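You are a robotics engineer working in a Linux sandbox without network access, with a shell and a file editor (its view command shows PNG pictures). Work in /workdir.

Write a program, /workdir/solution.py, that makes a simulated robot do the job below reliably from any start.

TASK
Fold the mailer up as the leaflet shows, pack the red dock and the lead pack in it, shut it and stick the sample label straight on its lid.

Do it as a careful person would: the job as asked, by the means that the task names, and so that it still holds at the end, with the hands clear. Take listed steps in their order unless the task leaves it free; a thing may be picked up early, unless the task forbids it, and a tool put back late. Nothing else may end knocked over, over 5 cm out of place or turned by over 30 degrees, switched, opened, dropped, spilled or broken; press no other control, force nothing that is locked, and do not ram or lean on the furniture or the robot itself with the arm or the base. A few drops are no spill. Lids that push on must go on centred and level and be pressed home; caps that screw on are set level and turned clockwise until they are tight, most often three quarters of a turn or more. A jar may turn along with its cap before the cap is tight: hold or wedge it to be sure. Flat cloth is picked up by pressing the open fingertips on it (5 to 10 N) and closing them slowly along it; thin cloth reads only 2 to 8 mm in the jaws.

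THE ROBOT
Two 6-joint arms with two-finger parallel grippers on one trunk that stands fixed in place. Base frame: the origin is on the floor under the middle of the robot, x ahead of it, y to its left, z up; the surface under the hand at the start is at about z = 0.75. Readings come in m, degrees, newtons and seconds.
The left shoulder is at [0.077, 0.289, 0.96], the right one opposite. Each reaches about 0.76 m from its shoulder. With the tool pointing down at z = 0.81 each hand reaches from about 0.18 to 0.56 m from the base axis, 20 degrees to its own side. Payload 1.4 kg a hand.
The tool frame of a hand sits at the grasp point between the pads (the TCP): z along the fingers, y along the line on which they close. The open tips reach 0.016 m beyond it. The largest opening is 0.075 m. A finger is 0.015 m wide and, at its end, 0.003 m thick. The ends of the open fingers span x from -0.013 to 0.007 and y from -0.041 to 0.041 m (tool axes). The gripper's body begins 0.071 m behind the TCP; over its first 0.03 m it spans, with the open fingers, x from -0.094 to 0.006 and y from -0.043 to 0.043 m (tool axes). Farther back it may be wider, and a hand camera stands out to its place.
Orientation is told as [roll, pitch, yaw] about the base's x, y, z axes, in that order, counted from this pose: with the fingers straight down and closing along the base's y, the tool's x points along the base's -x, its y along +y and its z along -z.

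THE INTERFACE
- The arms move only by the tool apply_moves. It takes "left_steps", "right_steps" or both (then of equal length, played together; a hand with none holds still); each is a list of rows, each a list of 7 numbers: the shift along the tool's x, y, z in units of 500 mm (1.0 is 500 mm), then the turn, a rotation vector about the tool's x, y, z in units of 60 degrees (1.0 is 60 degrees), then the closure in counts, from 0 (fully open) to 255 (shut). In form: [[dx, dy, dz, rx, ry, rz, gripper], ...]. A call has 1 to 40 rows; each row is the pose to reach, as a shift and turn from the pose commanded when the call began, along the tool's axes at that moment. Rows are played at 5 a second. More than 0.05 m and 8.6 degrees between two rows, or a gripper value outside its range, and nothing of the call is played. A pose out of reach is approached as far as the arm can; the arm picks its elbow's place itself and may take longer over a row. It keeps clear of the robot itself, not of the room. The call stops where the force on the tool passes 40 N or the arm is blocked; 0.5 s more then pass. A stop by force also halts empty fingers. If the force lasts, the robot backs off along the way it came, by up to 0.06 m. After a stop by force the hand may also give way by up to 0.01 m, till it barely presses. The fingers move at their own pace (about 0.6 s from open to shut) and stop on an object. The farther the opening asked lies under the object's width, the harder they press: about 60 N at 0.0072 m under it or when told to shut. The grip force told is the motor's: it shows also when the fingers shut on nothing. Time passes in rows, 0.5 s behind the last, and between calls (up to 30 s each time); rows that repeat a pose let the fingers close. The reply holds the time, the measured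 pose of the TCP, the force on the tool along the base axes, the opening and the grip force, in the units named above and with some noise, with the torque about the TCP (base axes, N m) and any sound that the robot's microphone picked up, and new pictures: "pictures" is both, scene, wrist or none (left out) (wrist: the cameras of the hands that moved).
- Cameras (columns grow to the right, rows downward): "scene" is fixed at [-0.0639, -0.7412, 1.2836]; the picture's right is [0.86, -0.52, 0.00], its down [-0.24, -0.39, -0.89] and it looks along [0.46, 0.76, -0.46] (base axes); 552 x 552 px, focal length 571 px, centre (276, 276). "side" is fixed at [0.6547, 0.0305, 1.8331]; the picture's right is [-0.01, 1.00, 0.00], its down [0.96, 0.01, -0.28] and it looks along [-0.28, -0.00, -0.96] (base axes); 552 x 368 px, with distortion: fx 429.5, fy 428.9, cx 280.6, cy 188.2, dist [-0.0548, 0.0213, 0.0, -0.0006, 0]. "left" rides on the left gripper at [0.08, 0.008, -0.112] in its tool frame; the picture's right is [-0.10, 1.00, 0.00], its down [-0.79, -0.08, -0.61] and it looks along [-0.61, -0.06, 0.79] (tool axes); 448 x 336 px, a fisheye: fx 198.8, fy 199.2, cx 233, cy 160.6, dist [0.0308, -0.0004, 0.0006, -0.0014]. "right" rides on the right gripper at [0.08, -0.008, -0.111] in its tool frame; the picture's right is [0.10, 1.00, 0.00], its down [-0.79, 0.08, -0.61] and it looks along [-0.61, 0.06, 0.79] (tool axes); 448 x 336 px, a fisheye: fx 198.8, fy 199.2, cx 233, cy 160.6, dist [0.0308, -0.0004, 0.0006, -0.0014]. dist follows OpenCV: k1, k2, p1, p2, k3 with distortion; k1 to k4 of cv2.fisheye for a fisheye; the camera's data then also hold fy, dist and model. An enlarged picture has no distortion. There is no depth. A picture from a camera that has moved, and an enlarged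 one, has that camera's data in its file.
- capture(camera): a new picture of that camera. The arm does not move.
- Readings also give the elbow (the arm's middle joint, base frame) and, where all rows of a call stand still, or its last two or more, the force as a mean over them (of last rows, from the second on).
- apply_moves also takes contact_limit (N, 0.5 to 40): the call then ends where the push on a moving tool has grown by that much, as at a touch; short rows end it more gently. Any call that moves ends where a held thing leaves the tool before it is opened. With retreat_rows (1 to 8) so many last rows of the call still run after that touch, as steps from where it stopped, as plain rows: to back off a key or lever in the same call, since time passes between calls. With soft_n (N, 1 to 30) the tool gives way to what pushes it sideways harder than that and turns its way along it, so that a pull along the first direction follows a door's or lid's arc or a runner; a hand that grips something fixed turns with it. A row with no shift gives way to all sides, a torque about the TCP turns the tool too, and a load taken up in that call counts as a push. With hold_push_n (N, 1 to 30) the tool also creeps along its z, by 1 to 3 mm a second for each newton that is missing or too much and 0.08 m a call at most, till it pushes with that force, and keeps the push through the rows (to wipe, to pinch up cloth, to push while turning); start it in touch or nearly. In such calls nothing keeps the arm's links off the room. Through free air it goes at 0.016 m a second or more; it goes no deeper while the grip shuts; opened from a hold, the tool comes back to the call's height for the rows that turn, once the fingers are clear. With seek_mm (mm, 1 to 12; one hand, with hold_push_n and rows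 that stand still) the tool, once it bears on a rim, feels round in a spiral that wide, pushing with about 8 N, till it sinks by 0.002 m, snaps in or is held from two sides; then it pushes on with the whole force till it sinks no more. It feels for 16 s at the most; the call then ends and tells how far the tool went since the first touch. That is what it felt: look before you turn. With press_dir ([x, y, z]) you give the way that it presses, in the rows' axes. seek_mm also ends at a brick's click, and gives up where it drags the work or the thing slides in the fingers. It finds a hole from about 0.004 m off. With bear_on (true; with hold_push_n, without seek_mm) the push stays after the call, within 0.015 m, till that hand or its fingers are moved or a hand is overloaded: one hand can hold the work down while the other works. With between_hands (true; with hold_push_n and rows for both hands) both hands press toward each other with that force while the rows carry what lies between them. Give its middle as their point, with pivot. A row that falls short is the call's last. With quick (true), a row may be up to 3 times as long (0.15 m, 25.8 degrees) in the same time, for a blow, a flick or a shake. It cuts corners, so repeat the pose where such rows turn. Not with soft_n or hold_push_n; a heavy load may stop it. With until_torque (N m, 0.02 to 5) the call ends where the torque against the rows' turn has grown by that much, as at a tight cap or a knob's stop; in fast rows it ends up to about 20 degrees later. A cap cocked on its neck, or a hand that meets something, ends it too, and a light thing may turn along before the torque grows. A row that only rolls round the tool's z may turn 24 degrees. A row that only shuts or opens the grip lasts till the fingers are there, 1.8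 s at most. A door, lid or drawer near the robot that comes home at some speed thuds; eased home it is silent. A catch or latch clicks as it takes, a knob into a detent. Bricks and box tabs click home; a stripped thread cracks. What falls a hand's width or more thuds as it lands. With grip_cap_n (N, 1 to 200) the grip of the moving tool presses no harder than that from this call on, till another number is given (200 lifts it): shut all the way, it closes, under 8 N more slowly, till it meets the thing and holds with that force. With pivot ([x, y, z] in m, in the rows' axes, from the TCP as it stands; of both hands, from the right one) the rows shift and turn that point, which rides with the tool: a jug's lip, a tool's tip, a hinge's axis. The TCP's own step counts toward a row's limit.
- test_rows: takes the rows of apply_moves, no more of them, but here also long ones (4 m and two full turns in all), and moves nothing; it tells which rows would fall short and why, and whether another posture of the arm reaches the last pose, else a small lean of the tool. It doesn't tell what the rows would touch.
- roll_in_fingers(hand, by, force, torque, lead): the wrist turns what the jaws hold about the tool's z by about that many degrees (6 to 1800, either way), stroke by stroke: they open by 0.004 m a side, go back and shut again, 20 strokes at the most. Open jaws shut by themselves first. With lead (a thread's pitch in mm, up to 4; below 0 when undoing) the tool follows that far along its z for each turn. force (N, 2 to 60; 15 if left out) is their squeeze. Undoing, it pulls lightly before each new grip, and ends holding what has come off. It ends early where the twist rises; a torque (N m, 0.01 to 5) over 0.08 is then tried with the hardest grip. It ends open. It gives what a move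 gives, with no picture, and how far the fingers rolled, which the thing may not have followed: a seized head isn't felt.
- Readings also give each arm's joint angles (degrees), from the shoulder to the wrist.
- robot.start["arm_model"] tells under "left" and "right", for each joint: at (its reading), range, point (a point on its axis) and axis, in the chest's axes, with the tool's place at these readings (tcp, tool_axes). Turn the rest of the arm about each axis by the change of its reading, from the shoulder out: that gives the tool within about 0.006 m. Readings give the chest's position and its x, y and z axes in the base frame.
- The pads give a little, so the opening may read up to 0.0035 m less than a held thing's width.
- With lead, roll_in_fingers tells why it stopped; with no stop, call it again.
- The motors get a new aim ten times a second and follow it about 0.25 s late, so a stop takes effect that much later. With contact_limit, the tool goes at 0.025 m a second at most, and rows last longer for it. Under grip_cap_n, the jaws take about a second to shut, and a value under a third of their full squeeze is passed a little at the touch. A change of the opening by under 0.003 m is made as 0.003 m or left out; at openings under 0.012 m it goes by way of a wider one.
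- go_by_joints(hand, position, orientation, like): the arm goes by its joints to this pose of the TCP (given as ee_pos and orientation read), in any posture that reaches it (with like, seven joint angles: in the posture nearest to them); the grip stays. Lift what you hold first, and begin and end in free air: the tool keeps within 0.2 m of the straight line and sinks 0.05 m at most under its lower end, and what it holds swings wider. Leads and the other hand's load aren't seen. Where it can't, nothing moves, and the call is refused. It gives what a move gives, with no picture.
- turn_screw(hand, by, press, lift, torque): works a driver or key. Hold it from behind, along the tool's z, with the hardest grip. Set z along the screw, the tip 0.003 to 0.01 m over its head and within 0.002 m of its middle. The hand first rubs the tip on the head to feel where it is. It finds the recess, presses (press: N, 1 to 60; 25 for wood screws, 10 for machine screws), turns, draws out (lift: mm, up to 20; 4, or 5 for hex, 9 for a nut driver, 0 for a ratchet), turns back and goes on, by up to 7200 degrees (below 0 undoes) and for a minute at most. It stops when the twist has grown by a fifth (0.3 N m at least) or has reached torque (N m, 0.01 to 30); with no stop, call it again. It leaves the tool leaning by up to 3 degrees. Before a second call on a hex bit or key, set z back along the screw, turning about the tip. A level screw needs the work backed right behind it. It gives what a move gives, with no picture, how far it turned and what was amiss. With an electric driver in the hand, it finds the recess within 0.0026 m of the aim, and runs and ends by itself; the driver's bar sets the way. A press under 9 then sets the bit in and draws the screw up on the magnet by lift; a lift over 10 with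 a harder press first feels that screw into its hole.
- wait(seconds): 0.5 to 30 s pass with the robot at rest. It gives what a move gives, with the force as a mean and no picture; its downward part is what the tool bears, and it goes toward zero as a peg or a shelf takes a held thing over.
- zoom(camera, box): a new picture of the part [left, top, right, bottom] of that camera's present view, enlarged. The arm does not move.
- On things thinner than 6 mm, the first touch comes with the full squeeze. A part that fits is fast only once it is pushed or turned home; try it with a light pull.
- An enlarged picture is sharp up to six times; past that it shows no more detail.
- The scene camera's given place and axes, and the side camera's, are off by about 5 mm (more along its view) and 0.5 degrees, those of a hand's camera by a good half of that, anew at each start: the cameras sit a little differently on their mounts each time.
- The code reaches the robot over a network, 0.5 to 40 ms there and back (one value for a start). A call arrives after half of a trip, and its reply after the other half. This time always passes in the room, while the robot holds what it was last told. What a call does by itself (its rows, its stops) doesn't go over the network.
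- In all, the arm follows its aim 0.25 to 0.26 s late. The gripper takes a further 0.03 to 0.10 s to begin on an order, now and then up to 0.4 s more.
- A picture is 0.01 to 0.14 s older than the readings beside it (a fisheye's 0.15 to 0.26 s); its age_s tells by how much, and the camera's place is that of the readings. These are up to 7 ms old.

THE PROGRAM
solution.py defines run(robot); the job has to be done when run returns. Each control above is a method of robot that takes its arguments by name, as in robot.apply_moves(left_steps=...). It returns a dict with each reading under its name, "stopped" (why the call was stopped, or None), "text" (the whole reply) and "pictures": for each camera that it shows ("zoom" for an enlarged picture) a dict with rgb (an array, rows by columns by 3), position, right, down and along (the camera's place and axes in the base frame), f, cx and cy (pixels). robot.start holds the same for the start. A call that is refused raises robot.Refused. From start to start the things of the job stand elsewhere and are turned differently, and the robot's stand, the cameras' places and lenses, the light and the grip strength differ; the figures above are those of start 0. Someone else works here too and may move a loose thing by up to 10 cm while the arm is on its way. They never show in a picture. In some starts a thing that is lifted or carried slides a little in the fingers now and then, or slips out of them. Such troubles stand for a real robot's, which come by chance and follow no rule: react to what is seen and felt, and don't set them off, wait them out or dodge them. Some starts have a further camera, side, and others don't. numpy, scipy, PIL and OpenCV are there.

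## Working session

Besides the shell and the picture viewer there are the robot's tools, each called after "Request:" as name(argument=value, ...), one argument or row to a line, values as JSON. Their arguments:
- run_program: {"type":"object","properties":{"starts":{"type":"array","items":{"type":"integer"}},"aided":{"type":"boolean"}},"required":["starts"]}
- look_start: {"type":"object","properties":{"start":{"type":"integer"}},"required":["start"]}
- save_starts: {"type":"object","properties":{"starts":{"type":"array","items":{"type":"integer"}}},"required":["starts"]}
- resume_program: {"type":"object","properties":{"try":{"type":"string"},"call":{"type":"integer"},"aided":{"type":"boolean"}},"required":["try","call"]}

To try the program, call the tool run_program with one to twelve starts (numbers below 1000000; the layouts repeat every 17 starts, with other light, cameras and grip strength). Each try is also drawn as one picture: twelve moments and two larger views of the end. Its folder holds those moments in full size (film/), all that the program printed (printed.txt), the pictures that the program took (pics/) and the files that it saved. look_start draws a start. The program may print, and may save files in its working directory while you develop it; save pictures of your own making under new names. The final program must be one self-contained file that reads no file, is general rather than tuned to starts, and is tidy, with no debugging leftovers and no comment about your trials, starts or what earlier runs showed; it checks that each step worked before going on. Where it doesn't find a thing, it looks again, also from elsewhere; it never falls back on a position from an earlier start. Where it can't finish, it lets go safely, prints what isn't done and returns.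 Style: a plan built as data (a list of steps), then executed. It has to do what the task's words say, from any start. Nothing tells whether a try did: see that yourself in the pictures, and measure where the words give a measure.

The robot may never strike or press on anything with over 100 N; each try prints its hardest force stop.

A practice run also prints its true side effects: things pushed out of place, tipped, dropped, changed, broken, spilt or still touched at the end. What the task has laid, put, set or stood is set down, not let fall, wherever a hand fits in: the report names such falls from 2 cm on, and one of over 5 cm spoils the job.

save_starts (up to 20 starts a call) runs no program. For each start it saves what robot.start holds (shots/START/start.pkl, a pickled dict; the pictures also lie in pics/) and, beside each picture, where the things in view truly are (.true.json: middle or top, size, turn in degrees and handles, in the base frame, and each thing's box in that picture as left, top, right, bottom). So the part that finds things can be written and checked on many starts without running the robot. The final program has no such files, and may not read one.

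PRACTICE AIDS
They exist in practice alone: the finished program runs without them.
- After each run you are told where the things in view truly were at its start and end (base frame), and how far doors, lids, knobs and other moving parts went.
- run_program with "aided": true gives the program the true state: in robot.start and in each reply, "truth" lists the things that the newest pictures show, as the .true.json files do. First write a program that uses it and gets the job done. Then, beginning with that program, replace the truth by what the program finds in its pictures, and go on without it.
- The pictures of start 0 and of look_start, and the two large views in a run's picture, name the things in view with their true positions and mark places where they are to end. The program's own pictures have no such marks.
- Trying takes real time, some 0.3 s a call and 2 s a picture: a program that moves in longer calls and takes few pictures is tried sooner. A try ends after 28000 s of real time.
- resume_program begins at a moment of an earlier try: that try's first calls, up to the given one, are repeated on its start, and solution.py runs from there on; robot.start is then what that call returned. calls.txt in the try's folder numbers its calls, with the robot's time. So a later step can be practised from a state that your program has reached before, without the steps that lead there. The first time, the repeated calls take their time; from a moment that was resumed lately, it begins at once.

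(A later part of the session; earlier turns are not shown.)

View /workdir/v/a.png

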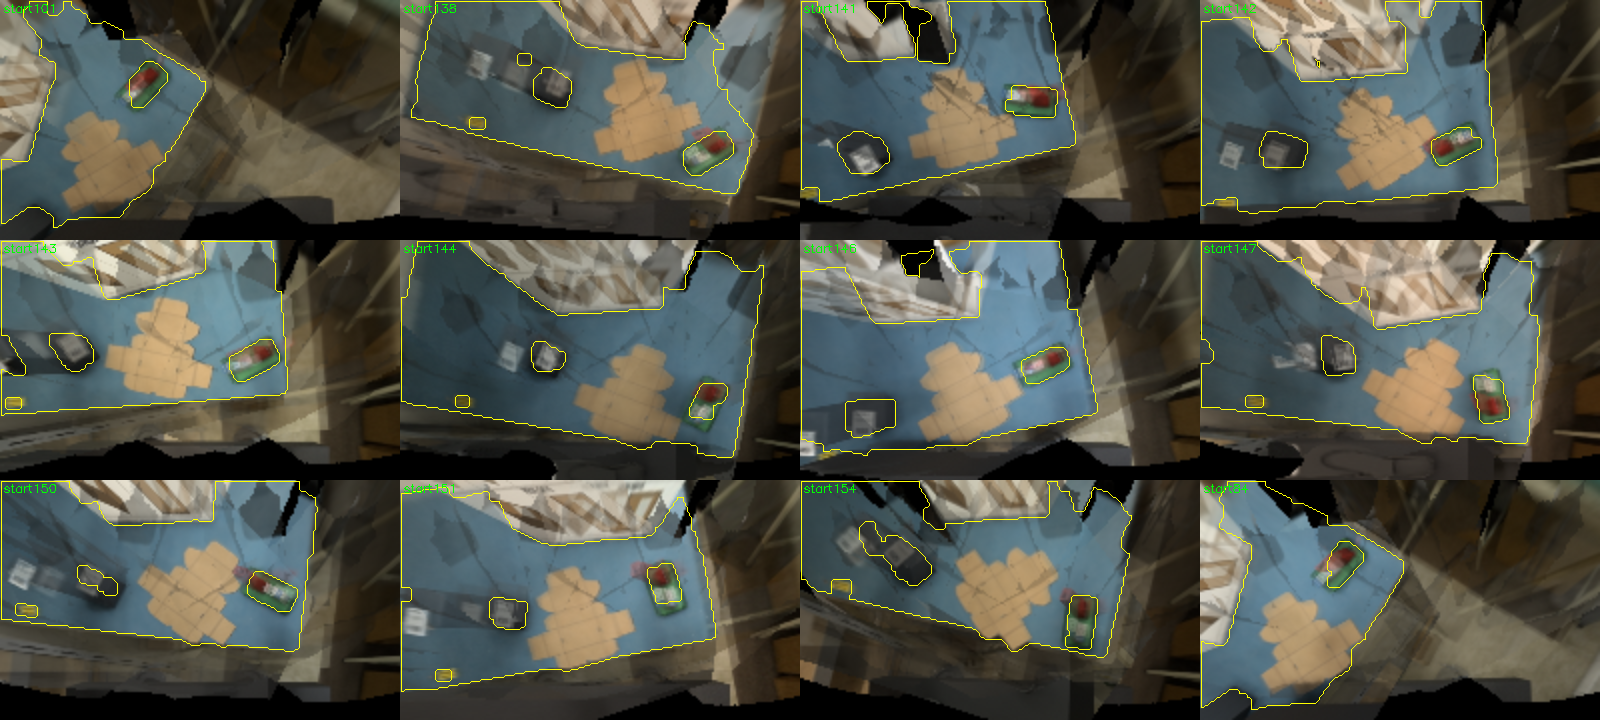

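```bash
cd /workdir && wc -l src/*.py && cat src/i_fold.py
```

```text
   129 src/a_geom.py
   107 src/b_kin.py
    78 src/c_cam.py
   136 src/d_blank.py
    96 src/e_room.py
   293 src/f_rig.py
   108 src/g_acalib.py
   312 src/g_track.py
   219 src/g_zsurvey.py
   185 src/h_stroke.py
   543 src/i_fold.py
   113 src/j_lid.py
   134 src/k_pack.py
   198 src/l_label.py
   142 src/p_plan.py
  2793 total
# ---------------------------------------------------------------- folding
HOLD_N, SCOOP_GAP = 20.0, 0.05
ANY_WAY = np.diag([25.0, 25.0, 55.0])


def panel_pose(room, panel, folds=None):
    return panel_poses(np.eye(4), {**room.folds, **(folds or {})})[panel]


def sprung(folds, kept=0.5):
    """The folds once the hand has let go."""
    return {name: np.sign(a) * np.clip(abs(a) - 22, 0, kept * abs(a)) for name, a in folds.items()}


def at_ease(arm, frame, point, lean=0.45):
    """Axes, in that frame, of a hand that points down and away from its shoulder."""
    outward = unit((apply(frame, point) - CHAIN[arm.hand][0][0]) * [1, 1, 0]) @ frame[:3, :3]
    return pointing(lean * outward - EZ, -outward)


def bearing(stroke, arm, point, axes, force, freedom, slide=()):
    """One hand's shut fingertips press down on a point during the other one's stroke."""
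    states, tips = [k['folds'] for k in stroke.keys], dict(point=point, axes=axes)
    parts = ([key(back=0.07, **tips), key(back=0.008, step=0.014, **dict(tips, point=point + 0.1 * point[2] * EZ))],
             [key(push=-1.5 * EZ, step=0.002, **tips), key(push=-force * EZ, **tips)],
             [key(push=-force * EZ, folds=folds, **tips) for folds in states[stroke.works:stroke.leaves][::-2][:3]],
             [key(push=-1.5 * EZ, folds=states[-1], **tips), key(back=0.07, step=0.015, folds=states[-1], **dict(tips, point=point + 0.3 * point[2] * EZ))])
    return Stroke(arm, stroke.frame, parts, (freedom, ()), ('bench', *(name for name in NAMES if point[2] > 0.03 and arm.hand in name)), slide)


def holding(rig, centre=(0, 0), play=(12, 20), force=HOLD_N):
    """The other hand presses the flat card on the bench during a stroke; centre's y counts toward that hand."""
    def hold(stroke):
        arm = rig.other(stroke.arm)
        point = mm(centre[0], arm.s * centre[1], 1.6)
        return bearing(stroke, arm, point, at_ease(arm, rig.room.M, point), force, ANY_WAY, [mm(play[0], 0, 0), mm(0, play[1], 0)])
    return hold


def perform(rig, strokes, holds, dwell=0, finish=None):
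    """One hand holds the mailer down while the other plays the best of the strokes."""
    stroke, hold = plan_pair(rig.room, strokes, holds)
    arm, tight = stroke.arm, max(stroke.tight, hold.tight)
    if make_room(rig, strokes, tight, hold.keys[0]['point']):
        return
    if tight > 0.9:
        why(stroke, rig.room, Sweep(hold.bodies())), why(hold, rig.room, Sweep(stroke.bodies()))  # DEV
        raise NoRoom('there is no room for both hands')
    rig.room.worked, rig.room.carried = stroke.keys[-1]['folds'], 0
    rig.room.tried[stroke.kind] += stroke.kind is not None
    rig.clear_way(arm, hold.bodies())
    hold.come(rig)
    hold.meet(rig)
    try:
        stroke.begin(rig)
        if not stroke.work(rig):
            raise Trouble('the %s hand lost its way' % arm.hand)
        if dwell:
            rig.wait(dwell)
        if finish:
            finish(stroke, hold)
        stroke.leave(rig)
        rig.flush()
    except Trouble:
        if hold.arm.at_work and gap(hold.arm.pose, hold.poses()[hold.works - 1])[0] < 0.03:
            hold.play(rig, hold.works - 1, hold.works)
            rig.flush()
        draw_back(rig, arm)
        raise
    rig.room.folds.update(rig.room.worked)
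    hold.leave(rig)


def draw_back(rig, arm):
    rig.move(arm, arm.goal, None if arm.load else min(arm.width + 0.016, OPEN))
    rig.rise(arm, 0.065)
    arm.at_work = False
    rig.flush()


def play_alone(rig, stroke, dwell=0):
    log('   plan', stroke.arm.hand, round(stroke.tight, 2), stroke.x.round(1))  # DEV
    rig.clear_way(rig.other(stroke.arm), stroke.bodies())
    stroke.begin(rig)
    worked = {name: a for name, a in stroke.keys[-1]['folds'].items() if name != 'floor'}
    rig.room.worked = {**rig.room.worked, **worked}
    stroke.work(rig)
    if dwell:
        rig.wait(dwell)
    stroke.leave(rig)
    rig.room.folds.update(worked)


def perform_alone(rig, strokes, dwell=0):
    stroke = best_of(strokes, rig.room)
    if not make_room(rig, strokes, stroke.tight):
        play_alone(rig, stroke, dwell)
        rig.room.carried = 0


def scooping(arm, room, panel, edge, inward, moments, slide=()):
    """One pad meets a panel's edge and carries it up, with the other finger over the card.

    A moment gives the folds, how far the edge has climbed the pad, and the push along the card and across it."""
    along, foot, strokes = np.cross(EZ, inward), edge * [1, 1, 0], []
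    start = apply(panel_pose(room, panel), foot)
    gained = np.clip(start[2], 0, 0.01)
    start, down = start - gained * EZ, (-2.0 if start[2] < 0.012 else 0.0) * EZ
    for s in (1, -1):
        axes = pointing(np.tan(np.radians(3.3)) * inward - EZ, s * along)
        pad, before, work = dict(axes=axes, opening=SCOOP_GAP, finger=-np.sign(axes[:, 1] @ inward), half=PAD), start - 0.008 * inward, []
        for folds, climb, push, lift in moments:
            T = panel_pose(room, panel, folds)
            point, share = apply(T, foot) - max(climb / 1000, gained) * EZ, np.clip(2 * T[:3, 2] @ inward - 0.8, 0, 1)
            work.append(key(point, push=T[:3, :3] @ (push * inward + lift * EZ), folds=folds, share=share, ways=T[:3, 2],
                            step=np.interp(point[2], [0.016, 0.04], [0.002, 0.008]), **pad))
        after = dict(pad, point=apply(panel_pose(room, panel, sprung(folds)), foot) - 0.012 * inward, share=share, folds=sprung(folds))
        parts = ([key(before, back=0.045, **pad), key(before + 0.008 * EZ, step=0.012, **pad)],
                 [key(before, push=down, step=0.002, feel=[EZ] * bool(down.any()), **pad)]
                 + [key(start, push=min(push, moments[0][2]) * inward + down, step=0.003, **pad) for push in (3.5, 3.5, 4.5, 5.5)]
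                 + [key(start, push=moments[0][2] * inward + down, feel=[EX, EY], **pad)],
                 work, [key(back=-0.004, **after), key(back=0.03, step=0.014, **after)])
        strokes.append(Stroke(arm, room.M, parts, ([15 * inward], [20 * inward, 12 * along, 8 * EZ]), ('bench', panel), slide, 0.04))
        strokes[-1].price[0], strokes[-1].kind = 0.03 + 0.3 * (gained < 0.003), (panel, *edge, s * (panel != 'front'))
    return strokes


def arc(creases, rest, peak, lift):
    """The moments of a scoop about creases that bend together. A flat panel is only kinked: friction alone carries its edge."""
    if rest < 2.8:
        return [(dict.fromkeys(creases, a), 0, max(3.0 + 0.085 * lift * a, 6), lift * a / 20) for a in (6, 13, 20, 27)]
    angles = [a for a in (14, 25, 40, 56, 72, 90) if rest + 4 < a < peak - 6] + [peak]
    return [(dict.fromkeys(creases, a), np.interp(a, [45, 90], [0, 10]), np.interp(a, [25, 60], [1.2 + lift, 0]),
             lift * min(1, (a - rest) / 26)) for a in angles]


def kinked_wings(rig):
    """The arms on whose side the wing has a kink, else both."""
    return [arm for arm in rig.arms.values() if rig.room.folds['wing ' + arm.hand] > 2.8] or list(rig.arms.values())


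def wing_strokes(arm, room, peak=70):
    wing = 'wing ' + arm.hand
    return scooping(arm, room, wing, mm(174, arm.s * 128.1, 0), -arm.s * EY, arc([wing], room.folds[wing], peak, 1.7), [mm(3, 0, 0)])


def scoop_wing(rig, arms):
    perform(rig, [stroke for arm in arms for stroke in wing_strokes(arm, rig.room)], holding(rig, (155, 15)))


def raise_front(rig, peak=90):
    """Where the front edge is out of reach, a wing is lifted first, as a handle to move the blank by."""
    room = rig.room
    moments = arc(['front'], room.folds['front'], peak, 2.8)
    strokes = [stroke for arm in rig.arms.values()
               for stroke in scooping(arm, room, 'front', mm(-LID_X, arm.s * 36, 0), EX, moments, [mm(0, 8, 0)])]
    try:
        perform(rig, strokes, holding(rig, (12, 0)))
    except NoRoom:
        scoop_wing(rig, kinked_wings(rig))


def lift_wing(rig):
    """Lifts the wing on the side that has more room for raising the back wall."""
    room, choices = rig.room, []
    if room.wing_arm:
        return scoop_wing(rig, [rig.arms[room.wing_arm]])
    for arm in kinked_wings(rig):
        later = copy.copy(room)
        later.folds = {**room.folds, 'wing ' + arm.hand: 36}
        strokes = back_strokes(arm, later)
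        M, lowest, staying = best_place(later, strokes, best_of(strokes, later).tight, [wing_strokes(arm, later)])
        better = lowest + 2 + 3 * room.carried < staying and room.carried < 2
        choices.append((lowest + 2 if better else staying, better, M, arm))
    _, better, M, arm = min(choices, key=lambda choice: choice[0])
    if better:
        carry(rig, M)
    else:
        room.wing_arm = arm.hand
        scoop_wing(rig, [arm])


def kink_side(rig, side):
    room, s, creases = rig.room, SIDE[side], ['top ' + side, 'inner ' + side]
    moments = [(dict(zip(creases, folds)), 0, push, lift) for folds, push, lift in [((6, 6), 5.6, 0.6), ((13, 13), 5.6, 1.1), ((15, 24), 6.2, 1.4), ((14, 40), 5.5, 1.2)]]
    strokes = [stroke for x in (-24, 24) for stroke in
               scooping(rig.arms[side], room, creases[1], mm(x, s * 211.6, 0), -s * EY, moments, [mm(3, 0, 0)])]
    perform(rig, strokes, holding(rig, (0, 15), (5, 20)))


def pinching(arm, room, panel, point, inward, moments, turn, ending=None, first=None, opening=0.024):
    """The pads take a panel by its faces, from its edge, and lead it through the moments (folds, push, way).

    They meet it as if it had the first folds, and lead it on through the folds of the ending before they let go."""
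    if ending is None:
        rest = sprung(moments[-1][0], 0.58)
        ending = [{name: (a + rest[name]) / 2 for name, a in moments[-1][0].items()}, rest]
    strokes, after, fingers = [], {panel: room.folds[panel], **ending[-1]}, rot(EZ, turn) @ inward
    for s in (1, -1):
        def at(state, **more):
            return key(point, pointing(fingers, s * np.cross(EZ, fingers)), half=NO_PUSH, toward=inward, moved=panel_pose(room, panel, state), **more)
        parts = ([at(first, opening=opening, back=back) for back in (0.06, 0.0)],
                 [at(first, folds=first, feel=feel) for feel in ((), (), (), np.eye(3))],
                 [at(folds, folds=folds, push=push * way, ways=way) for folds, push, way in moments],
                 [at(folds, folds=folds) for folds in ending] + [at(after, folds=after, opening=0.024, back=back, step=0.01) for back in (0.0, 0.0, 0.06)])
        strokes.append(Stroke(arm, room.M, parts, ([12 * EZ], ()), (panel,), (), 0.06))
    return strokes


def back_strokes(arm, room, peak=151, lid=-97):
    angles = [a for a in (8, 25, 50, 75, 98, 120, 138) if room.folds['back'] + 4 < a < peak - 6] + [peak]
    moments = [({'back': a, 'lid': min(room.folds['lid'], np.interp(a, [20, peak], [0, lid]))}, np.interp(a, [0, 45], [0, 4.5]), rot(-EY, a) @ EZ)
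               for a in angles]
    return pinching(arm, room, 'wing ' + arm.hand, mm(170, arm.s * 102, 0.8), -arm.s * EY, moments, 25 * arm.s)


def raise_back(rig):
    """A lifted wing is the handle that leads the lid, and with it the back wall."""
    arm = max(rig.arms.values(), key=lambda arm: rig.room.folds['wing ' + arm.hand])
    perform(rig, back_strokes(arm, rig.room), holding(rig, (-28, 20), (4, 20)), dwell=16)


def on_face(room, panel, spot, folds):
    """The part of a key that puts the fingers against a panel's outer face."""
    T = panel_pose(room, panel, folds)
    return dict(point=apply(T, spot), toward=T[:3, 2], against=PANEL_SLABS[list(PANELS).index(panel)] @ inv(T))


def pressing(arm, room, panel, spot, peak, force, axes, slide=(), reach=0.07, freedom=1.0, lead=15, beside=()):
    """The shut fingers, turned like axes(angle), push a standing panel at spot(angle) round its crease, to the peak angle and back."""
    rest = room.folds[panel]
    after = {panel: max(rest, 0.58 * peak)}

    def at(angle, **more):
        return key(axes=axes(angle), share=np.clip((angle - rest) / (peak - rest), 0, 1), **on_face(room, panel, spot(angle), {panel: angle}), **more)
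    work = []
    for angle in np.linspace(rest, peak, int((peak - rest) / 22) + 2)[1:]:
        way = panel_pose(room, panel, {panel: angle})[:3, 2]
        work.append(at(angle, folds={panel: angle}, push=force * np.interp(angle - rest, [0, 20, 100], [0, 0.5, 1]) * way, ways=way))
    clear = after[panel] - 22
    parts = ([at(rest - lead, back=0.07), at(rest - lead, back=0.035, step=0.014), at(rest - lead, step=0.01)], [], work,
             [at(a, folds={panel: max(a, after[panel])}, step=0.01) for a in np.linspace(peak, clear, 4)[1:]]
             + [at(clear, folds=after, back=0.06, step=0.014)])
    return Stroke(arm, room.M, parts, (freedom * ANY_WAY, 0.5 * ANY_WAY), (panel, *beside), slide, reach)


def overfold_front(rig, peak=147):
    room = rig.room
    strokes = [pressing(arm, room, 'front', lambda angle: mm(np.interp(angle, [28, 42], [-111, -101]), arm.s * 38, 0), peak, 3.6,
                        lambda _: at_ease(arm, room.M, mm(-60, 0, 0), 0.6), [mm(0, 8, 0)]) for arm in rig.arms.values()]
    perform(rig, strokes, holding(rig, (32, 0), (4, 28), 14), dwell=15)


def fold_ear(rig, end, side, peak=152):
    """The ear is pushed low down and with the very tips, which leaves its wall standing."""
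    room, s, arm, ear = rig.room, SIDE[side], rig.arms[side], end + ' ear ' + side
    strokes = []

    def spot(angle):
        raised = 31 * np.sin(np.radians(angle)) * np.cos(np.radians(room.folds['back']))
        return mm(max(74 - raised, 65) if end == 'back' else -66, s * np.interp(angle, [-20, 20], [118, 112]), 0)
    for swing in (-1, 0, 1):
        def axes(angle):
            fingers, toward = unit([0.2, -s * np.interp(angle, [20, 110], [0.9 if end == 'back' else 0.4, 0.3]), -1]), panel_pose(room, ear, {ear: angle})[:3, 2]
            fingers += max(0, np.interp(angle, [0, 60], [0.1, 0.42]) - fingers @ toward) * toward
            return pointing(fingers, rot(EZ, swing * np.interp(angle, [30, 140], [20, 70])) @ -EX)
        strokes.append(pressing(arm, room, ear, spot, peak, 0.45, axes, reach=0.025, freedom=0.5, lead=11))
    perform(rig, strokes, holding(rig, (0, 30), (5, 15), 14), dwell=8)


def righting(arm, room, end):
    """Pressing an ear down on the floor stands its wall upright."""
    ear, spot, strokes = end + ' ear ' + arm.hand, mm(112 if end == 'back' else -112, arm.s * 95, 0.8), []
    for camera in (EY, -EY):
        def at(angle, **more):
            axes = pointing(at_ease(arm, room.M, spot * [0.3, 0.8, 0], 0.25)[:, 2], camera)
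            return key(apply(panel_pose(room, ear, {end: angle}), spot), axes, half=NO_PUSH, folds={end: angle}, **more)
< truncated lines 295-316 >
...diag([7, 7, 12]), ()), NAMES, reach=0.07))
    try:
        play_alone(rig, best_of(strokes, room))
    finally:
        del room.folds['floor']


def from_above(room, panel, spot, camera, lean, folds=None):
    """The part of a key that puts a standing panel between the pads, leaning in its plane."""
    T = panel_pose(room, panel, folds)
    along = unit(np.cross(EZ, T[:3, 2]))
    along *= np.sign(along @ camera)
    return dict(point=apply(T, spot), axes=pointing(along * (along @ lean) - unit(EZ - T[2, 2] * T[:3, 2]), along), half=NO_PUSH, folds=folds)


def handles(rig):
    """The raised panels that a hand can move the mailer by."""
    return [(arm, panel, spot) for arm in rig.arms.values()
            for panel, spot, least in (('front', mm(-96, arm.s * 28, 0.8), 35), ('wing ' + arm.hand, mm(170, arm.s * 104, 0.8), 26))
            if not arm.load and rig.room.folds[panel] > least and rig.room.folds['lid' if panel == 'front' else 'back'] < 15]


def freeing(room):
    """The first move of a mailer whose edge may lie under the tray: straight away from it, or the tray would swing along."""
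    rim = placed_edges(all_poses(room.M, room.folds), slice(None))[0]
    if 'tray' not in room.things or (apart := slab_distances(room.things['tray'][None], rim)[0]).min() > 0.006:
        return []
    return [shift(0.018 * unit((rim[apart.argmin()] - room.places['tray'][:3, 3]) * [1, 1, 0]) @ room.M[:3, :3])]


def carry(rig, M):
    """Slides the mailer to another place, or as far toward it as a hand reaches."""
    room = rig.room
    room.carried, room.righted, first = room.carried + 1, Counter(), freeing(room)
    for share in (1, 0.6, 0.3):
        moves, strokes = [*first, *blend(first[0] if first else np.eye(4), inv(room.M) @ M, [share / 2, share])], []
        for arm, panel, spot in handles(rig):
            crease = PANELS[panel][2]
            for camera in (crease, -crease):
                pads = from_above(room, panel, spot, camera, at_ease(arm, room.M, spot, 0.3)[:, 2])
                there = dict(pads, moved=moves[-1], folds={'floor': moves[-1]})
                parts = ([key(opening=0.024, back=back, **pads) for back in (0.06, 0.0)], [key(**pads)] * 4,
                         [key(ways=[EX, EY], **dict(pads, moved=D, folds={'floor': D})) for D in moves],
                         [key(**there)] + [key(opening=0.024, back=back, step=0.01, **there) for back in (0.0, 0.0, 0.06)])
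                strokes.append(Stroke(arm, room.M, parts, ([15 * panel_pose(room, panel)[:3, 2]], ()), (panel,), reach=0.04))
        if (stroke := best_of(strokes, room)).tight < 0.85:
            break
    play_alone(rig, stroke)
    room.M = room.M @ moves[-1]


def from_shoulders(M):
    """How far the mailer lies from the farther shoulder."""
    return np.max([norm((M[..., :3, 3] - CHAIN[hand][0][0])[..., :2]) for hand in SIDE], 0)


def unease(room, places, held=NO_PUSH):
    """How badly the mailer lies at each place (x, y, yaw): near things, also on its way there, off the bench or out of reach. Its flaps may overhang if they must."""
    rim, feet = placed_edges(all_poses(np.eye(4), room.folds), slice(None, None, 2))[0], [mm(-FLOOR_X, 0, 0), mm(0, FLOOR_Y, 0), mm(0, -FLOOR_Y, 0)]
    fixtures, here, M = np.array([BODY['trunk'], *room.things.values()]), np.r_[room.M[:2, 3], yaw_of(room.M)], flat_pose(*places.T)

    def from_things(places):
        return slab_distances(fixtures, apply(flat_pose(*places.T), rim[None])).min((0, 2))
    near_here = 0.022 - from_things(here[None])[0]
    apart = np.min([from_things(places)] + [from_things(here + t * (places - here)) + max(near_here - 0.025 * t, 0) for t in (0.15, 0.3, 0.5, 0.75)], 0)
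    off_bench, in_doubt = ((0.018 - (room.free_bench(apply(M, rim[None]), or_air) + 0.3 * rim[:, 2]).min(1)) / 0.005 for or_air in (False, True))
    lacking = [(0.022 - apart) / 0.008, (0.01 - apart) / 0.002, np.maximum(np.minimum(off_bench, 3), in_doubt),
               (0.025 - room.free_bench(apply(M, [feet])).min(1)) / 0.005, (np.maximum(from_shoulders(M), from_shoulders(M @ shift(held))) - 0.6) / 0.02]
    return (np.maximum(lacking, 0) ** 2).sum(0)


def shove_blank(rig):
    """A pad pushes a blank that lies out of one hand's reach toward that hand, by the end of a flap. Then it has to be found anew."""
    room, arm, strokes = rig.room, nearest_arm(rig, rig.room.M), []
    inward = -arm.s * EY
    moves = shift(np.arange(0.03, 0.15, 0.005)[:, None] * (inward + 0.15 * EX))
    move = moves[(unease(room, np.c_[(room.M @ moves)[:, :2, 3], yaw_of(room.M @ moves)]) + 200 * from_shoulders(room.M @ moves)).argmin()]
    for camera in (EX, -EX):
        axes = pointing(0.06 * inward - EZ, camera)

        def at(outside, height, **more):
            return key(mm(18, arm.s * (211.6 + outside), height), axes, SCOOP_GAP, finger=-np.sign(axes[:, 1] @ inward), half=PAD, **more)
        parts = ([at(8, 45), at(8, 8, step=0.012)], [at(8, 0, push=-2 * EZ, step=0.002, feel=[EZ])],
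                 [at(0, 0, push=2.5 * (inward - EZ), moved=D, step=0.004) for D in (np.eye(4), move)], [at(8, 0, moved=move), at(8, 45, moved=move)])
        strokes.append(Stroke(arm, room.M, parts, ([8 * inward, 15 * EZ], ()), ('bench',)))
    play_alone(rig, best_of(strokes, room))
    log('   shoved', move[:2, 3], tstr(rig.reply))  # DEV
    room.M = None


def best_place(room, strokes, tight, also=(), leeway=1.0, held=NO_PUSH):
    """Where the mailer lies free and one of the strokes has room, and also one of each further list, near where both hands work at ease.

    Gives that place, its cost, and the cost of staying so tight."""
    middle, scale = [*room.middle, 0], leeway * np.array([0.04, 0.05, 8])
    here = (np.r_[room.M[:2, 3], yaw_of(room.M)] - middle) / scale

    def place(X):
        return flat_pose(*(middle + scale * X[..., :3]).T)

    def cramped(stroke, X, choices):
        landings = [room.free_bench(apply(place(X), k['point'])) for k in stroke.keys if len(k['feel']) == 1]
        off_bench = sum(np.maximum((0.012 - landing) / 0.005, 0) ** 2 for landing in landings)
        return 20 * stroke.tightness(choices, room, moves=place(X) @ inv(room.M)).max(0) ** 2 + off_bench

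    def lying(X):
        further = sum(np.min([cramped(stroke, X, np.tile(stroke.x, (len(X), 1))) for stroke in group], 0) for group in also)
        return unease(room, middle + scale * X, held) + 20 * np.log1p((X ** 2).sum(1) / 20) + further

    def improved(stroke, x):
        """Searches the place alone, the stroke's free turns alone, and then both."""
        for free, spread in ((np.arange(len(x)) < 3, 1.5), (np.arange(len(x)) >= 3, 0.9), (1, 0.4)):
            def cost(changes):
                X = x + free * changes
                return lying(X[:, :3]) + cramped(stroke, X, X[:, 3:]) + 10 * X[:, 3:] ** 2 @ stroke.price
            lowest, change = search(cost, len(x), count=18, rounds=3, spread=spread)
            x = x + free * change
        return lowest, stroke, x
    first = search(lying, 3, here / 2, count=20, rounds=4, spread=1.5)[1]
    found = [(0, stroke, np.r_[first, stroke.x / 2]) for stroke in strokes]
    for enough in (5, 8, 14, np.inf):
        found = sorted((improved(stroke, x) for _, stroke, x in found), key=lambda result: result[0])[:2]
        lowest, _, x = found[0]
        if lowest < enough:
            break
    log('   place', round(lowest, 1), round(lying(here[None])[0], 1), round(tight, 2), place(x)[:2, 3], round(yaw_of(place(x))))  # DEV
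    return place(x), lowest, lying(here[None])[0] + 20 * tight ** 2


def make_room(rig, strokes, tight, held=NO_PUSH):
    """Moves the mailer to where the strokes are less tight. False if it lies well enough, or as well as it can."""
    if tight < (0.9 if rig.room.placed else 0.6) or rig.room.carried >= 2 + 2 * (tight > 0.9) or not handles(rig):
        return False
    M, lowest, staying = best_place(rig.room, strokes, tight if tight > 0.9 else min(stroke.tight for stroke in strokes), held=held)
    if better := lowest < staying - 1.5 and max(np.divide(gap(M, rig.room.M), (0.012, 4))) > 1:
        carry(rig, M)
    return better


def side_folds(side, outer, rolled):
    top = max(12, rolled - 125)
    return {'outer ' + side: outer, 'top ' + side: top, 'inner ' + side: rolled - top}


# Lifting a side: the outer wall's angle, both upper creases', the hand's lean outward, the opening (mm), and the push inward and upward.
LIFTING = [(4, 60, 32, 0, 0.9, 1.6), (26, 56, 32, 0, 0.6, 1.2), (50, 54, 34, 30, 0.4, 0.8), (72, 54, 38, 64, 0.3, 0.2), (86, 60, 40, 64, 0.6, -0.8)]
# Rolling it in: both upper creases, the outer fingertip's height, the hand's lean outward and toward the robot, the opening, and the push.
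ROLLING = [(73, 50, 32, 23, 58, 1.5, -1.6), (91, 49, 20, 24, 52, 1.8, -2), (112, 43, 10, 27, 46, 1.8, -2.2),
           (137, 30, 5, 31, 36, 1.6, -2.4), (157, 17, 0, 35, 26, 1.2, -2.4), (180, 16, 0, 36, 2, 1.2, -2)]
PALM = mm(5, 0, -76)


def rolling(arm, room, side):
    """One finger gets under the kinked side flap and lifts it. The other one then keeps the outer wall up while the jaws roll the flap in.

    They squeeze the inner wall against the ears, where the slot is, and the palm presses the tab home."""
    s, inner = SIDE[side], 'inner ' + side
    outer, rolled, inward = room.folds['outer ' + side], room.folds['top ' + side] + room.folds[inner], -s * EY
    home = dict.fromkeys(side_folds(side, 90, 180), 90.0)

    def axes(outward, backward):
        return rot(-s * EX, outward) @ rot(-EY, backward) @ DOWN

    def lifting(a, b, outward, opening, push, lift):
        folds, r = side_folds(side, a, max(b, rolled + 22)), np.interp(rolled, [35, 60], [44, 32])
        return key(axes=axes(outward, 23), opening=opening / 1000, finger=-s, half=PAD, folds=folds, push=push * inward + lift * EZ,
                   ways=[inward, EZ], share=1 - a / 90, **on_face(room, inner, mm(0, s * (INNER_Y + r), 0), folds))

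    def backing(a, b, height, outward, backward, opening, push, lift):
        folds, x = side_folds(side, a, b), np.interp(backward, [23, 38], [0, 18])
        return key(axes=axes(outward, backward), opening=opening / 1000, finger=s, half=PAD, folds=folds, push=push * inward + lift * EZ,
                   ways=[inward, EZ][int(a > 86):], **on_face(room, 'outer ' + side, mm(x, s * (TOP_Y - 64 + height), 0), folds))

    def astride(y, z, opening, out=0.0, down=0.0, **more):
        push = np.r_[-out * inward - down * EZ, np.cross(axes(0, 38) @ PALM, -down * EZ)]
        return key(mm(18, s * y, z), axes(0, 38), opening, push, home, -s, NO_PUSH, **more)
    if outer > 30 and rolled > 60:
        behind = dict(backing(outer - 8, rolled, 48, 44, 23, 58, 0, 0), folds={})
        parts = [[dict(behind, back=0.06)], [dict(behind, back=0.01)],
                 [dict(backing(a, rolled, 50, 44, 23, 58, push, 0), ways=inward[None])
                  for a, push in ((56, 0.7), (70, 1.5), (82, 2), (88, 2.2), (88, 2.2)) if a > min(outer, 90) - 8]]
    else:
        edge = apply(panel_pose(room, inner), mm(0, s * 213, 0))
        low = dict(axes=axes(30, 23), point=edge - min(edge[2], max(0.019, edge[2] / 2)) * EZ, share=1)
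        before, down = dict(low, point=low['point'] - 0.012 * inward), (-1.5 if edge[2] < 0.018 else 0.0) * EZ
        parts = [[key(back=0.06, **before), key(back=0.012, step=0.012, **before)],
                 [key(push=down, step=0.005, **before), key(push=down + inward, **dict(low, point=low['point'] + 0.018 * inward))],
                 [lifting(*row) for row in LIFTING if row[0] > outer]]
    firm = np.interp(max(room.folds['front'], room.folds['back']), [79, 87], [0.3, 1])      # only upright walls stop the outer wall
    parts[2] += [backing(90, *row, firm * push, lift) for *row, push, lift in ROLLING]
    parts[2] += [astride(77, z, 0.002, out, down, step=0.002, squeeze=8) for z, out, down in [(15, 0, 0), (10, 0, 6), (9, 0, 16), (9, 0, 26)]]
    parts.append([astride(*row, step=0.012) for row in [(72, 14, 0.013), (66, 22, 0.026), (66, 90, 0.026)]])
    return Stroke(arm, room.M, parts, ((), [15 * EY, 3 * EX, 10 * EZ]), ('bench', 'front ear ' + side, 'back ear ' + side, *home), (), 0.11)


def gripping_front(rig, force=14):
    """The other hand takes the front wall from above and bears down on it during a stroke."""
    def hold(stroke):
        room, arm, holds, states = rig.room, rig.other(stroke.arm), [], [k['folds'] for k in stroke.keys]
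        for camera in (EY, -EY):
            def at(folds=None, **more):
                return key(**from_above(room, 'front', mm(-94, arm.s * 36, 0.8), camera, -0.5 * arm.s * EY, folds), **more)
            parts = ([at(opening=0.024, back=back) for back in (0.04, 0.0)], [at()] * 4 + [at(push=-force * EZ)],
                     [at(folds, push=-force * EZ) for folds in states[stroke.works:stroke.leaves][::-4]],
                     [at(states[-1])] + [at(states[-1], opening=0.024, back=back, step=0.01) for back in (0.0, 0.0, 0.04)])
            holds.append(Stroke(arm, room.M, parts, ([12 * panel_pose(room, 'front')[:3, 2]], ()), ('front',), [mm(0, 6, 0)], 0.04))
        return best_of(holds, room, Sweep(stroke.bodies()))
    return hold


def roll_side(rig, side):
    """The palm presses again and again till the tab clicks. While no side holds them, the other hand stands the back and the front wall up for it."""
    room, clicks = rig.room, rig.clicks
    if side in rolled_in(room.folds) and room.tried['roll in the %s wall' % side] > 1:
        return room.clicked.add(side)

    def press_again(stroke):
        stroke.play(rig, stroke.leaves - 4, stroke.leaves)
        rig.wait(2)
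        log('    again any', ang(rig, *room.worked), ang(rig, *WATCH))  # DEV

    def press_home(stroke, hold):
        room.folds.update(room.worked)
        for end in 2 * sorted(('back', 'front'), key=room.folds.get):
            if rig.clicks == clicks and room.clicked:
                press_again(stroke)
            elif rig.clicks == clicks:
                prop = best_of(righting(hold.arm, room, end), room, Sweep(stroke.bodies()[:, stroke.leaves - 4:stroke.leaves]))
                stroke.play(rig, stroke.leaves - 2, stroke.leaves - 1)
                hold.leave(rig)
                prop.begin(rig)
                stroke.play(rig, stroke.leaves - 3, stroke.leaves - 2)
                prop.work(rig)
                press_again(stroke)
                prop.leave(rig)
    try:
        perform(rig, [rolling(rig.arms[side], room, side)], gripping_front(rig) if room.clicked else holding(rig, (-5, 38), (12, 10), 16), 1, press_home)
    finally:
        rig.squeeze = FULL_SQUEEZE
        if rig.clicks > clicks:
            room.clicked.add(side)
            room.folds.update({'front ear ' + side: 90.0, 'back ear ' + side: 90.0, 'front': 89.0, 'back': 89.0})
        elif 'outer ' + side in room.worked:
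            room.folds.update(zip(room.worked, (50, 30, 72)))
            room.righted.clear()
```

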